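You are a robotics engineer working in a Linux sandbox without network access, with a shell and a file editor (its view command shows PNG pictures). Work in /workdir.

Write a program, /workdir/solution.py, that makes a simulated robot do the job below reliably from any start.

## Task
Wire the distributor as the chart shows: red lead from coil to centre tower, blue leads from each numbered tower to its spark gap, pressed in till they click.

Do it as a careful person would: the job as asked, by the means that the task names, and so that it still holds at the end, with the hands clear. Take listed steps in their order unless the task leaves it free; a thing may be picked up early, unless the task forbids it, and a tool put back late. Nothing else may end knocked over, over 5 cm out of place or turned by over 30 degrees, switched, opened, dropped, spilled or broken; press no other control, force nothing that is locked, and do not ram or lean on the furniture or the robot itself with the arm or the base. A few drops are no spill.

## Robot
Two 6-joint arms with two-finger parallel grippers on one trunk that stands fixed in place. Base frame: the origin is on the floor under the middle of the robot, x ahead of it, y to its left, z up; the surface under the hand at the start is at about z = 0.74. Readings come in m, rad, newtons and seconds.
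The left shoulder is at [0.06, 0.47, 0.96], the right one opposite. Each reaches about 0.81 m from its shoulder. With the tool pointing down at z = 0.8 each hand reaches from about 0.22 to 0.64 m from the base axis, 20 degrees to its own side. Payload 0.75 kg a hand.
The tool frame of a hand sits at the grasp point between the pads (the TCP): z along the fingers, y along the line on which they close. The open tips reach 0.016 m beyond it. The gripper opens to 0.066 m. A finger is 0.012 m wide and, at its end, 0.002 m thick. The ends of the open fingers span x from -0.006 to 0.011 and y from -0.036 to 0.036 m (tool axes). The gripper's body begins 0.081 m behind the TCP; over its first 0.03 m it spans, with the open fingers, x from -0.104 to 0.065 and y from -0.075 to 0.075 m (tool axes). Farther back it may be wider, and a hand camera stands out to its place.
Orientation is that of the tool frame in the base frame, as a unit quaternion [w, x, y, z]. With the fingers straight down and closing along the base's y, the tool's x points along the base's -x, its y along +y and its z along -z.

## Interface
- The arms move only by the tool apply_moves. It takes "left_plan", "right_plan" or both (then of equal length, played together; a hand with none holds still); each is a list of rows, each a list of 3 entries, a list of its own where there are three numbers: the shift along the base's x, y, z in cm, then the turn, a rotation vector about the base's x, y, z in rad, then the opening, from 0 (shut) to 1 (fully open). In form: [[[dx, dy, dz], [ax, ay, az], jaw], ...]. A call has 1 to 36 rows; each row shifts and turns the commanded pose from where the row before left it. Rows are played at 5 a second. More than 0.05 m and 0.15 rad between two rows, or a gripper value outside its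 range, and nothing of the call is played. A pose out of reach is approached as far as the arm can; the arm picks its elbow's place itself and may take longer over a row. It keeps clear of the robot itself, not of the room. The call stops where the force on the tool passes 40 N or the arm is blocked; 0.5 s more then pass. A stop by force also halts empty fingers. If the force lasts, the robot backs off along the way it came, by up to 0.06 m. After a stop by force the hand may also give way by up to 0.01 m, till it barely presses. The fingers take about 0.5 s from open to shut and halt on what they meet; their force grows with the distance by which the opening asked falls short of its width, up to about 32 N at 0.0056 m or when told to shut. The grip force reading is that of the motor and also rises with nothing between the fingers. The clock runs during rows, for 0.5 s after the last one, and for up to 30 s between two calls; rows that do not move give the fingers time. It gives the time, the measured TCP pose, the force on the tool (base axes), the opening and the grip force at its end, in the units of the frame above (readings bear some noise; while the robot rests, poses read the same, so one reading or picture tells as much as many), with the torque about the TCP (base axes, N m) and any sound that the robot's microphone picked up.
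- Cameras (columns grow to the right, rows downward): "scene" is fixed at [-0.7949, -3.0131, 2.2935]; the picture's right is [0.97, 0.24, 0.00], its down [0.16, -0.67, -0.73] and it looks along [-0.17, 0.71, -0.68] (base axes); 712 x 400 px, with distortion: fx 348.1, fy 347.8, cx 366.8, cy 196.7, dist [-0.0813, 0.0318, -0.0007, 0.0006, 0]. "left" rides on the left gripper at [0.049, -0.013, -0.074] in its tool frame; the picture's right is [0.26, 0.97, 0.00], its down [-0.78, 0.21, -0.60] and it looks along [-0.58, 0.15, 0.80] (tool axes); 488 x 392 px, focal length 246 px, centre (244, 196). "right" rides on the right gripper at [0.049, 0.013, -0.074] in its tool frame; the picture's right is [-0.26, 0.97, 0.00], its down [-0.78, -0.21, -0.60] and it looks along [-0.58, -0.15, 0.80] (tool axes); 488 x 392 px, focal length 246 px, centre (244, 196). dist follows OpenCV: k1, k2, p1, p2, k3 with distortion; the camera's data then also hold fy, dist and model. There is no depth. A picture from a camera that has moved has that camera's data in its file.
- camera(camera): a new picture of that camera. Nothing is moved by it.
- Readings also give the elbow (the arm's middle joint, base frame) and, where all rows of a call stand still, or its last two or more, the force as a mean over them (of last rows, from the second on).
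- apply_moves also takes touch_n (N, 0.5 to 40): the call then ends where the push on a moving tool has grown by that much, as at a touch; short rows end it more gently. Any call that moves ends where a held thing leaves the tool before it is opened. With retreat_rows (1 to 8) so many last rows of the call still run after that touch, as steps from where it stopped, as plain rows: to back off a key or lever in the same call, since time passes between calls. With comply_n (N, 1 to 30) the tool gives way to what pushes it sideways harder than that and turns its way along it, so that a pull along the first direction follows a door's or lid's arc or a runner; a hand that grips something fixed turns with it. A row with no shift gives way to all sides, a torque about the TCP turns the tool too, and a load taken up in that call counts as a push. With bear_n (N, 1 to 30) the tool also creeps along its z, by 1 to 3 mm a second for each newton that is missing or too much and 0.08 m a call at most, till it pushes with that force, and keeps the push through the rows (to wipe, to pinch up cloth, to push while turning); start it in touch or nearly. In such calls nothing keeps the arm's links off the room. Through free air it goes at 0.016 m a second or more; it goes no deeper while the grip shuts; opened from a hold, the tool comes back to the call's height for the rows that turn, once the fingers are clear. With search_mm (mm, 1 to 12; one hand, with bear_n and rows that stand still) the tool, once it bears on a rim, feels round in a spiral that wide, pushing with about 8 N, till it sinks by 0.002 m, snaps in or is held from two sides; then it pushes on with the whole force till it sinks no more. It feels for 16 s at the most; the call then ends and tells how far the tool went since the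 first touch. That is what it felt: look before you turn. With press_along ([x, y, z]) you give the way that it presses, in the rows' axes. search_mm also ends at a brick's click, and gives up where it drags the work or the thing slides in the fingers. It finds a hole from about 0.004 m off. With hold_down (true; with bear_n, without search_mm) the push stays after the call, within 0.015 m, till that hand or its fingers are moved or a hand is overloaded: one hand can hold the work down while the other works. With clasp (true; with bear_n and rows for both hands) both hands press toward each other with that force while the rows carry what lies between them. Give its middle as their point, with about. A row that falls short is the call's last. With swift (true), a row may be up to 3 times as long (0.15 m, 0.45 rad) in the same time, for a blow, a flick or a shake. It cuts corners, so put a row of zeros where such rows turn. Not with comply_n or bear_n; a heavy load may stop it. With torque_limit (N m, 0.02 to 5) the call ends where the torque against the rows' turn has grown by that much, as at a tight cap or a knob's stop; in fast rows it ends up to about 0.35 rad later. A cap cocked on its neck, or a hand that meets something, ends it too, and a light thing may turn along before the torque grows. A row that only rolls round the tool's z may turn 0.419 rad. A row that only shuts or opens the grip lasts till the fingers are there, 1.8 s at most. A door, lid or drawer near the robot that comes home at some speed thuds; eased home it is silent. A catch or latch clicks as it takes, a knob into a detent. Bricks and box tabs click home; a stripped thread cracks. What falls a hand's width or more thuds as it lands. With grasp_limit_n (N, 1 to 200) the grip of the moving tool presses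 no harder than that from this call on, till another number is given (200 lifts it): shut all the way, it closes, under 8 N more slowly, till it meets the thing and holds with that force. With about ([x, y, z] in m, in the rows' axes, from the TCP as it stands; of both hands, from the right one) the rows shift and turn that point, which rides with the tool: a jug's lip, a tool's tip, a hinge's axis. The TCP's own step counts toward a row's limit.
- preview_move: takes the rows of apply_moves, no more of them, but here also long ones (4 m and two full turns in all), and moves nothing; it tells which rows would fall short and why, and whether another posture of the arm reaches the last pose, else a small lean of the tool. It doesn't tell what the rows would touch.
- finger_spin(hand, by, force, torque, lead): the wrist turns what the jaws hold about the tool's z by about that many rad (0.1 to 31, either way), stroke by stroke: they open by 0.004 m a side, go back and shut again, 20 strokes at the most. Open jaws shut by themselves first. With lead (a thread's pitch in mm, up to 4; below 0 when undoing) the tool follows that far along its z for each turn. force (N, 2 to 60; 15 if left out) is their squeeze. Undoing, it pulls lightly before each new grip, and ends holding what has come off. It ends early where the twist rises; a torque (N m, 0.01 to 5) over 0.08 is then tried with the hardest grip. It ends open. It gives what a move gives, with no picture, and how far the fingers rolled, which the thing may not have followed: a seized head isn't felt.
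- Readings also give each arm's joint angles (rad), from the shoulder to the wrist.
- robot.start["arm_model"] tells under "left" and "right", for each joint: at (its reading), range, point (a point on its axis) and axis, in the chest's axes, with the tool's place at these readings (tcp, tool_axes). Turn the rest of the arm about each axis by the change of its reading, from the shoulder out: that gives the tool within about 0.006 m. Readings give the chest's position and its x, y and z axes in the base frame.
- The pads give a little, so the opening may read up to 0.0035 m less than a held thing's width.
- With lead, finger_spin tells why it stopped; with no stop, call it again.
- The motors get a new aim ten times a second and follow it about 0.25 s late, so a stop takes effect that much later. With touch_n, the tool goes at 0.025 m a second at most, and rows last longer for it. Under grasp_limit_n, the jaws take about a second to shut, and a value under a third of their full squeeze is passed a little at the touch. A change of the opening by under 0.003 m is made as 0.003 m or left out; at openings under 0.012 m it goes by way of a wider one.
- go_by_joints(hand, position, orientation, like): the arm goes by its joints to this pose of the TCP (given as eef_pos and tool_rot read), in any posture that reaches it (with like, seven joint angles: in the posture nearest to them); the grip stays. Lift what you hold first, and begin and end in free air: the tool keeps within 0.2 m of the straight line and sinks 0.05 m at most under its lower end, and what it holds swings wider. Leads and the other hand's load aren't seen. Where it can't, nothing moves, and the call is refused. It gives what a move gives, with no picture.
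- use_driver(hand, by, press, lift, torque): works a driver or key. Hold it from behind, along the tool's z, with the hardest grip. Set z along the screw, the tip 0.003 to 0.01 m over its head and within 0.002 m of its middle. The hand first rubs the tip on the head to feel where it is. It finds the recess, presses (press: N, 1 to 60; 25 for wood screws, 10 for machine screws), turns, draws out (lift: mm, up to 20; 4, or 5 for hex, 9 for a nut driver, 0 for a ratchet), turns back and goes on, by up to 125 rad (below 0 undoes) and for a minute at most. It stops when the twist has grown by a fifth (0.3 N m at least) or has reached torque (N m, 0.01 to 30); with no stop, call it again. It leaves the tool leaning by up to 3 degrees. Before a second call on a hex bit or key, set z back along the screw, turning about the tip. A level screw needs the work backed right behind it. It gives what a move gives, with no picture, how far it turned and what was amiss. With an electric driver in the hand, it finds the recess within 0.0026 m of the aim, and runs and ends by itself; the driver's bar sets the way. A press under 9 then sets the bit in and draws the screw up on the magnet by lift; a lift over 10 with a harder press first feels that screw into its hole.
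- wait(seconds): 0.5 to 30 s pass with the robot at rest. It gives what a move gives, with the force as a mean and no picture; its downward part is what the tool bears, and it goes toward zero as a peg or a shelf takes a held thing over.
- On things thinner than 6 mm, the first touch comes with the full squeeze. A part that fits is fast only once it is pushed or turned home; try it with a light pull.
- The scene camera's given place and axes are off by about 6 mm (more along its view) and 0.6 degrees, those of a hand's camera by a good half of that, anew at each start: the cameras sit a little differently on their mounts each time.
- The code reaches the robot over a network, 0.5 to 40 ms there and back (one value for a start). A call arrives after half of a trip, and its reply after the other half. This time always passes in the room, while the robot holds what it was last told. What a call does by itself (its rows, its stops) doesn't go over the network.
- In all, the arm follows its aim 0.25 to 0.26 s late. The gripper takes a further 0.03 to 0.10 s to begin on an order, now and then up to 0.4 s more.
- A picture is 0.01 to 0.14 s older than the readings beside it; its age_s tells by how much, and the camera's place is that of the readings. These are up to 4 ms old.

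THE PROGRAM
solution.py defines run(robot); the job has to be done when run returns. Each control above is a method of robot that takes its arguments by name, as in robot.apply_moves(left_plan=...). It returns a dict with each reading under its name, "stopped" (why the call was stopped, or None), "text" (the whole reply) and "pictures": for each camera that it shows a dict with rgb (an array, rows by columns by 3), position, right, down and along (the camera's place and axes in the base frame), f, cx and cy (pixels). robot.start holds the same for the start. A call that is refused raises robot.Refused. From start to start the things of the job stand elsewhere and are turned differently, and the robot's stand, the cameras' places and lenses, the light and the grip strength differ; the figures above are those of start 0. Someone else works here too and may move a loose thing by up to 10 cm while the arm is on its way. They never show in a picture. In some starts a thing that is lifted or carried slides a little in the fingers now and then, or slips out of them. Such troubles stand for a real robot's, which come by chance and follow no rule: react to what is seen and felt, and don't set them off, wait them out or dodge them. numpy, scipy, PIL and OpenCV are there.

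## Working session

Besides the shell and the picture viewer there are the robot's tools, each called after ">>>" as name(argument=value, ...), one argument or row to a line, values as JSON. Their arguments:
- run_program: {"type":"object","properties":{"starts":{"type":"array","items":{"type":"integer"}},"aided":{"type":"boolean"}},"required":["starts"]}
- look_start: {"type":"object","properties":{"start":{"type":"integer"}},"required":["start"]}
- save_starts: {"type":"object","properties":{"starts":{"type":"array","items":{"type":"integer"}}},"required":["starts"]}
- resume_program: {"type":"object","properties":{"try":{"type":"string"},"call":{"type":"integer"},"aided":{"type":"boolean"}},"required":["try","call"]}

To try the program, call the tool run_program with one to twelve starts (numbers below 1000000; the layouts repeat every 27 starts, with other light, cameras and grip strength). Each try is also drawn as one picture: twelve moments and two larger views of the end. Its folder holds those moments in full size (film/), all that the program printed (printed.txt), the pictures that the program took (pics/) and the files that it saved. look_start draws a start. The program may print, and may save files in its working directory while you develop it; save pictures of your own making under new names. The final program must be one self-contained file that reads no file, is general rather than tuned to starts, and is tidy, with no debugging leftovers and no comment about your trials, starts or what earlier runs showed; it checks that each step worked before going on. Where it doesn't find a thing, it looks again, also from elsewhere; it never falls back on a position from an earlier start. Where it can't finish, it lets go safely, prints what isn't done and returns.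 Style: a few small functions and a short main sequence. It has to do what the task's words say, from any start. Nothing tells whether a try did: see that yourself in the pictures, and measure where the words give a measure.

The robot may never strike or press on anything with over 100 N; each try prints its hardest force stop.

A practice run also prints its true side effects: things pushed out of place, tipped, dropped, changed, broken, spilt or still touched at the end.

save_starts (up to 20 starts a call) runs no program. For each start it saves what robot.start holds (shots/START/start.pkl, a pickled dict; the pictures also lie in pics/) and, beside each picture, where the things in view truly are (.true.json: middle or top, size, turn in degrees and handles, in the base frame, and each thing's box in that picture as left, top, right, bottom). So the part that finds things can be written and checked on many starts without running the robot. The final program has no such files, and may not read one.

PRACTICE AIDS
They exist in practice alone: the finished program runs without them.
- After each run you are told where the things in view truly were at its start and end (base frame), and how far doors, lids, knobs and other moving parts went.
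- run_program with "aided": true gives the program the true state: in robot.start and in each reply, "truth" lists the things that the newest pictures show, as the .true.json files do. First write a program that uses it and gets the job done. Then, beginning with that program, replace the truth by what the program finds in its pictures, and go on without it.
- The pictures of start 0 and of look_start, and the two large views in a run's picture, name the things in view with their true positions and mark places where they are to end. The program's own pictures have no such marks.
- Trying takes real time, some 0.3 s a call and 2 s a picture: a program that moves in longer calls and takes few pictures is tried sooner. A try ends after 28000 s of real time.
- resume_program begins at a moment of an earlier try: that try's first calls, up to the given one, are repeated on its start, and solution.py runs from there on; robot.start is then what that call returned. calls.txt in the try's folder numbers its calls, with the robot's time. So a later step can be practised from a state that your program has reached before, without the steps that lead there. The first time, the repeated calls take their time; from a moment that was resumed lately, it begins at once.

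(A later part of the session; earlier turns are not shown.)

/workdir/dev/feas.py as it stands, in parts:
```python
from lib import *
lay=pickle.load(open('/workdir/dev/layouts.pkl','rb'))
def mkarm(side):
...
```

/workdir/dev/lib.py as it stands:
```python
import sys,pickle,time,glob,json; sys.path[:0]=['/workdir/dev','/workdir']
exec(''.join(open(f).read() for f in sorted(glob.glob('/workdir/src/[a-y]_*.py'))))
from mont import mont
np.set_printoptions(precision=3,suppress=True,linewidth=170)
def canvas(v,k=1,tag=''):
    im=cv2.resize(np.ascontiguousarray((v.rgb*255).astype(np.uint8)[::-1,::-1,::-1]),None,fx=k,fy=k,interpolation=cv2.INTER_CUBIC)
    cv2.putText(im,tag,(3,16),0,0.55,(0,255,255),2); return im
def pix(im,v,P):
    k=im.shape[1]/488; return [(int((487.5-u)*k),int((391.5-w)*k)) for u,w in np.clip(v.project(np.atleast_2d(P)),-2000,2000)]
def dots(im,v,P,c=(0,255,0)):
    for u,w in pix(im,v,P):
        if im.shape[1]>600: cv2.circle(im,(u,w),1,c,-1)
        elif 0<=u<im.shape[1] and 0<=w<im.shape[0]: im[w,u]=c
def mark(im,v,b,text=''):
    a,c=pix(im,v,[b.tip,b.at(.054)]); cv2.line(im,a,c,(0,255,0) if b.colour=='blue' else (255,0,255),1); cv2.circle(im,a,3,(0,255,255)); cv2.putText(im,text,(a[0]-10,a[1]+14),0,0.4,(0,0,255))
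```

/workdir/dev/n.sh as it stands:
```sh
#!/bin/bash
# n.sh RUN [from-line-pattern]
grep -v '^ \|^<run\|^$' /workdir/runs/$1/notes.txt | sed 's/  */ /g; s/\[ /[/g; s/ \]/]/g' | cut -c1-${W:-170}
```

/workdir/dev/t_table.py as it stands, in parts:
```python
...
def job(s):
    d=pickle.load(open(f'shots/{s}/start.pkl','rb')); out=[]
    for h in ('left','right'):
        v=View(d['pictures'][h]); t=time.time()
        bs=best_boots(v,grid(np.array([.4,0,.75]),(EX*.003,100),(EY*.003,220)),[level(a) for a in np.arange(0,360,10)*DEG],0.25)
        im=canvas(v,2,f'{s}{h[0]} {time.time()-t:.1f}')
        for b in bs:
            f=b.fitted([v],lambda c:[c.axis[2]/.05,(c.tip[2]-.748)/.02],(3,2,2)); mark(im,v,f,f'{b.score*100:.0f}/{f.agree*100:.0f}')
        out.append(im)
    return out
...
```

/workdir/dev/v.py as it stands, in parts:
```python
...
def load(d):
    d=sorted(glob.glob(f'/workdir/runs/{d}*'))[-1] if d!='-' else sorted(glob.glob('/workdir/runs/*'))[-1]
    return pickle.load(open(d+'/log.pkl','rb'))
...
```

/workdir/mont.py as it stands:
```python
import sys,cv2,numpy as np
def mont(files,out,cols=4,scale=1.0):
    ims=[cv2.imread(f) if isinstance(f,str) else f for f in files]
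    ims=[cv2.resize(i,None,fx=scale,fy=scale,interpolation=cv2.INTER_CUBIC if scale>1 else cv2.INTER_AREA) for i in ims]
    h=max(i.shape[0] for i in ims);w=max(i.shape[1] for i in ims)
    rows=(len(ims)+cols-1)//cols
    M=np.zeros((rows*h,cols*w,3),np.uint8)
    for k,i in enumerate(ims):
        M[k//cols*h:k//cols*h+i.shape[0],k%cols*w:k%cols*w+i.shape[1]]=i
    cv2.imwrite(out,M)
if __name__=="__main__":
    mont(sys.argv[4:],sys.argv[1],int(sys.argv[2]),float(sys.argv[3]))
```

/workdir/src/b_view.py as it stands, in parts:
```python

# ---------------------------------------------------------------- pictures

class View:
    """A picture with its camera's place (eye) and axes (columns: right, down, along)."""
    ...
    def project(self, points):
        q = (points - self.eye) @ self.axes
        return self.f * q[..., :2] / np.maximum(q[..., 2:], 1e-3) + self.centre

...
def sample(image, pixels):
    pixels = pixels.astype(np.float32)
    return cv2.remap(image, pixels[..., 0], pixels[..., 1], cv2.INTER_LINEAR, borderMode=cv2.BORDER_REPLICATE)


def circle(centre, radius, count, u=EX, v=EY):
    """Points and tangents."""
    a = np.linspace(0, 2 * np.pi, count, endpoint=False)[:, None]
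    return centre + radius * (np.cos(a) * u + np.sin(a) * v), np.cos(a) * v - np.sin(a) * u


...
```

View /workdir/pics/a.png

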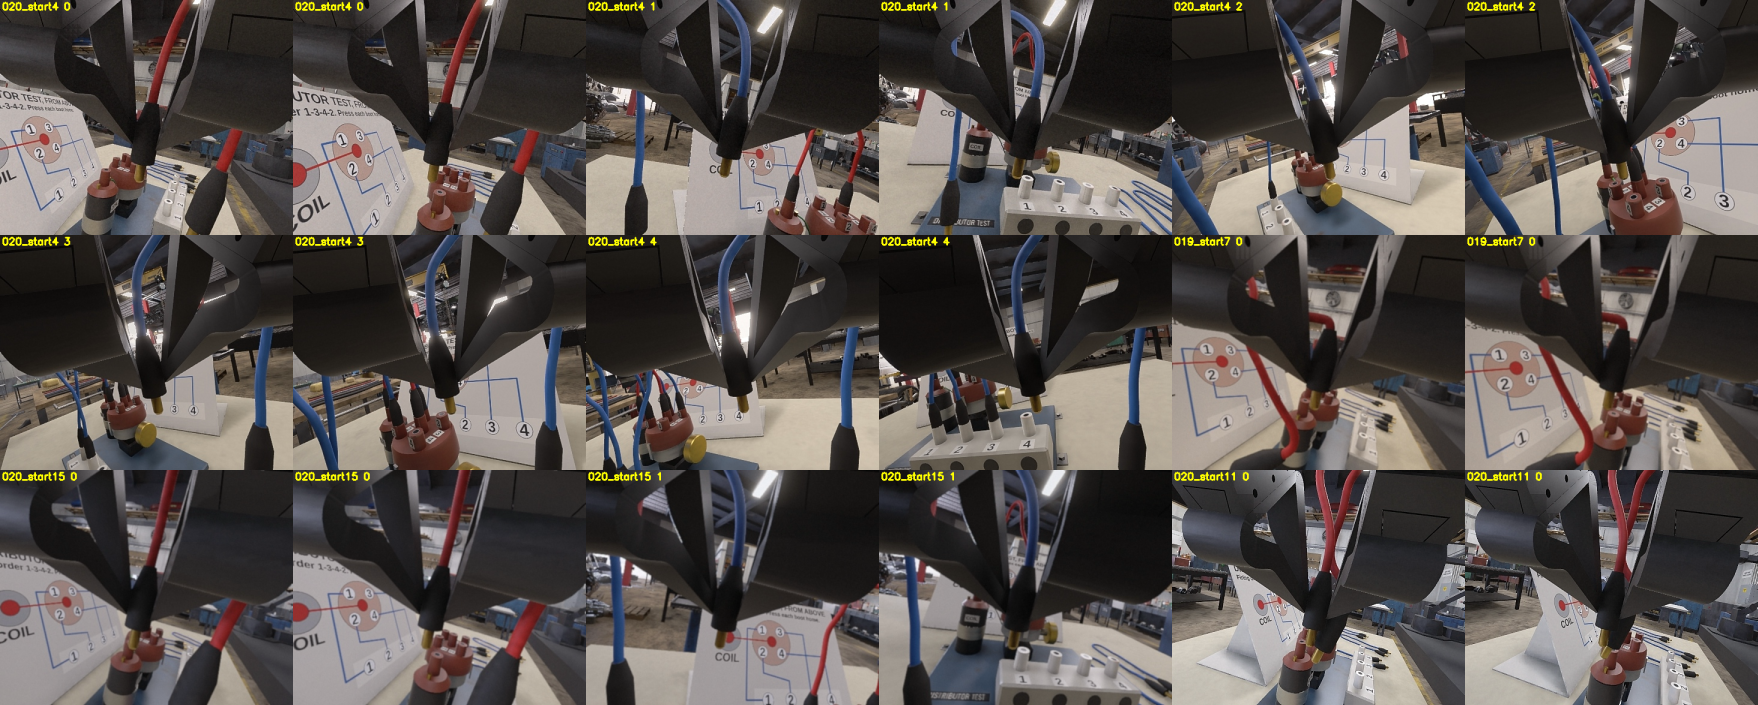

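```bash
cd /workdir && python dev/v.py 019_start7 12,14,16,17 4 1; cp pics/a.png pics/c.png;  python dev/v.py 020_start11 10,13,14,21 4 1; python mont.py pics/d.png 1 1 pics/c.png pics/a.png; dev/n.sh 020_start11 | head -24 | grep -v ' off '
```

```text
c3 p-1 slack [1. 6. 7. 4. 4. 2.] [-2. 6. 5. 4. 4. -3.]
c6 p-1 slack [3. 7. 12. 4. 4. 5.] [-2. 7. 7. -1. 1. -2.]
c32 p9 board [0.437 0.088 0.74] 0.65 9 [1.7 -0.2 0.1 -3.5 -0.3 4.5] [2.9 0.4 -6.4] [0.5 -0. -0.3 -0.6 -1.9 -0.] [-1. 1. 2.9] 72.80
c32 p9 ===== coil 37.50
c38 p12 ((red [0.286 0.266 0.747] 10.91 0.95) (blue [0.27 0.384 0.747] 3.94 0.93) (blue [0.267 0.428 0.747] 3.92 0.92) (red [0.292 0.224 0.747] 12.86 0.88))
c38 p12 tilts (1.33 0.67 0.00 0.58)
c49 p15 held [22.7 0.2 30.9] [-0.785 0.007 -0.619] 0.02
c49 p15 heading -79.35 0.00
c57 p17 slack [1. 11. 8. 2. 3. 2.] [2. 17. 6. 6. 3. 3.]
c63 p20 lowered
c74 p21 press 4/3 5/6 9/3 14/1 17/1 20/5 22/3 23/5* 26/3*
c75 p22 held [23.7 0.7 29.9]
c78 p22 ===== centre tower 134.40
c78 p22 tilts (1.58 0.92 0.50 0.83)
c81 p23 hanging -15.00 (([41.1 101.3 156.3] [-0.182 -0.123 0.976] red 0.95) ([-13. 133.1 156.7] [-0.176 -0.244 0.954] red 0.28))
c81 p23 take 45.00 38.00 1.41
c83 p24 refound [38.4 101.8 156.4] [-0.244 -0.109 0.964] 0.81
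c85 p25 refound [38.4 101.8 156.3] [-0.246 -0.108 0.963] 0.77
c88 p26 held [20.7 0.6 24.] [-0.795 -0.004 -0.607] 0.02
c88 p26 heading -19.35 0.76
```

View /workdir/pics/d.png

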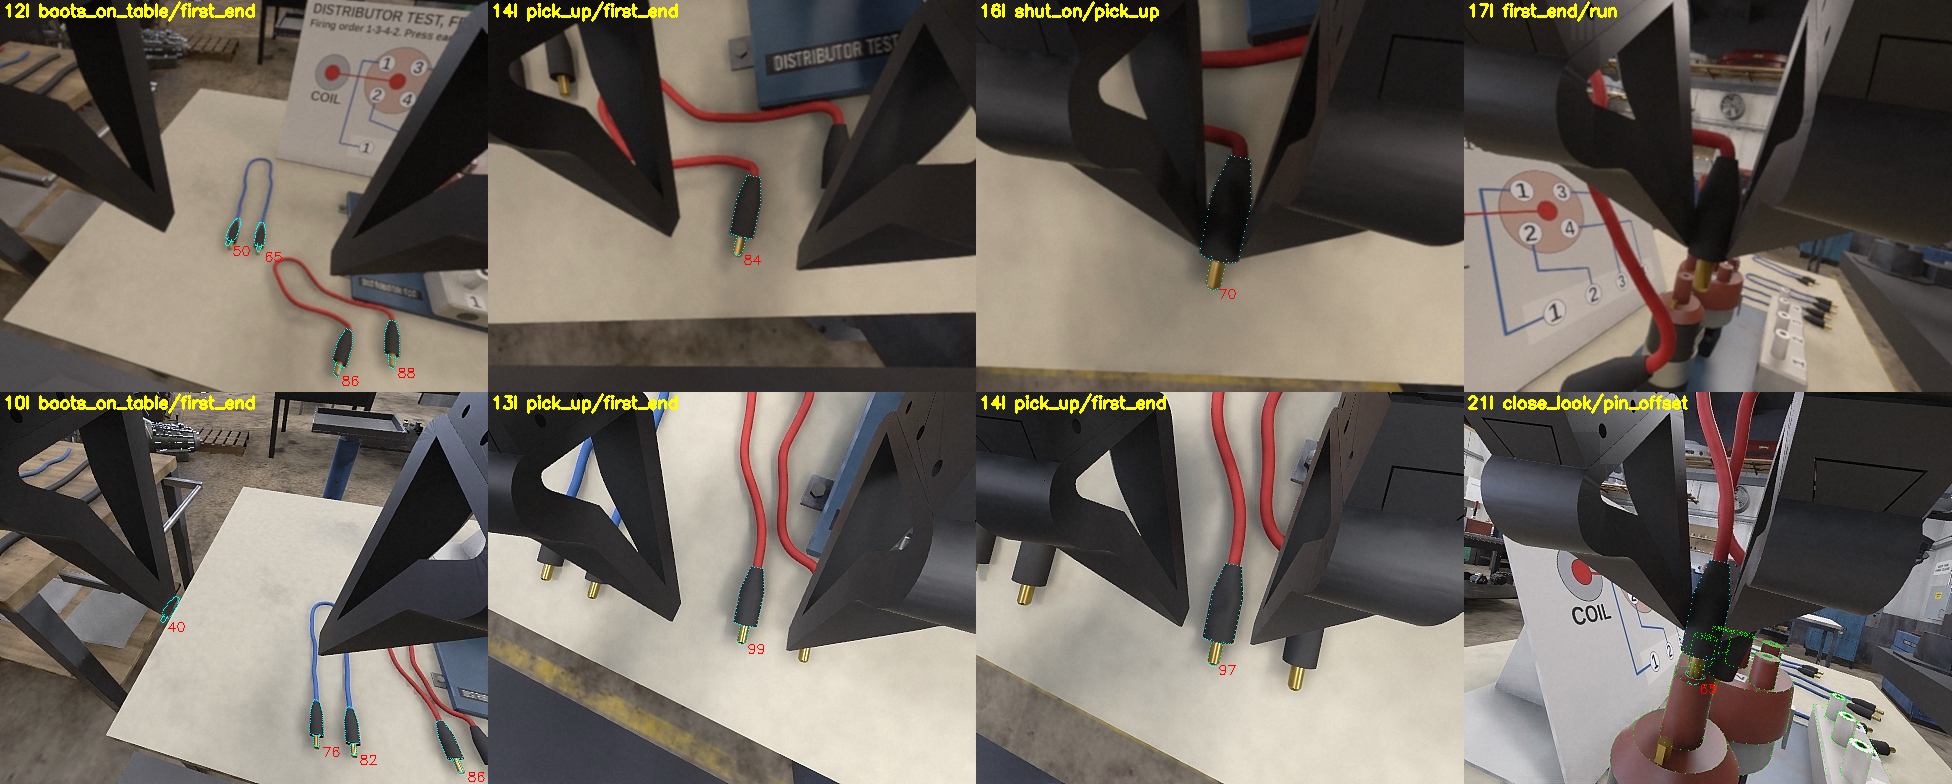

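```bash
cd /workdir && cat > dev/q3.py <<'EOF'
from lib import *
lay=pickle.load(open('/workdir/dev/layouts.pkl','rb'))
ims=[]
for s in range(27):
    d=pickle.load(open(f'shots/{s}/start.pkl','rb')); o=lay[s][0]
    X,Y=np.meshgrid(np.arange(.66,.16,-.002),np.arange(.54,-.56,-.002),indexing='ij'); P=np.dstack([X,Y,X*0+.744]); out=np.full((*X.shape,3),.3,np.float32); best=np.full(X.shape,-9.)
    for h in ('left','right'):
        v=View(d['pictures'][h]); px=v.project(P); ok=((px>0)&(px<v.size-1)).all(axis=2); im=sample(v.rgb,px)
        m=cv2.morphologyEx((v.rgb.max(axis=2)<.33).astype(np.uint8),cv2.MORPH_OPEN,np.ones((19,19))); fing=sample(m.astype(np.float32),px)>.5
        sc=np.where(ok,-np.abs(Y-v.eye[1])-2*fing,-9); out[sc>best]=im[sc>best]; best=np.maximum(best,sc)
    im=np.ascontiguousarray((out[...,::-1]*255).astype(np.uint8)); seen=set()
    for c in ('left','right','scene'):
        for t in json.load(open(f'shots/{s}/pics/000_{c}.true.json'))['things']:
            f=lambda p:(int((.54-p[1])/.002),int((.66-p[0])/.002))
            if 'ignition' in t['name'] and 'corners' in t:
                for p in t['corners']: cv2.circle(im,f(p),2,(0,0,255) if 'red' in t['name'] else (255,255,0),-1)
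    cv2.putText(im,str(s),(3,20),0,.7,(0,255,255),2); ims.append(im)
mont(ims[:15],'pics/a.png',3,1.15); mont(ims[15:],'pics/b.png',3,1.15)
EOF
python dev/q3.py
```

```text
(no output)
```

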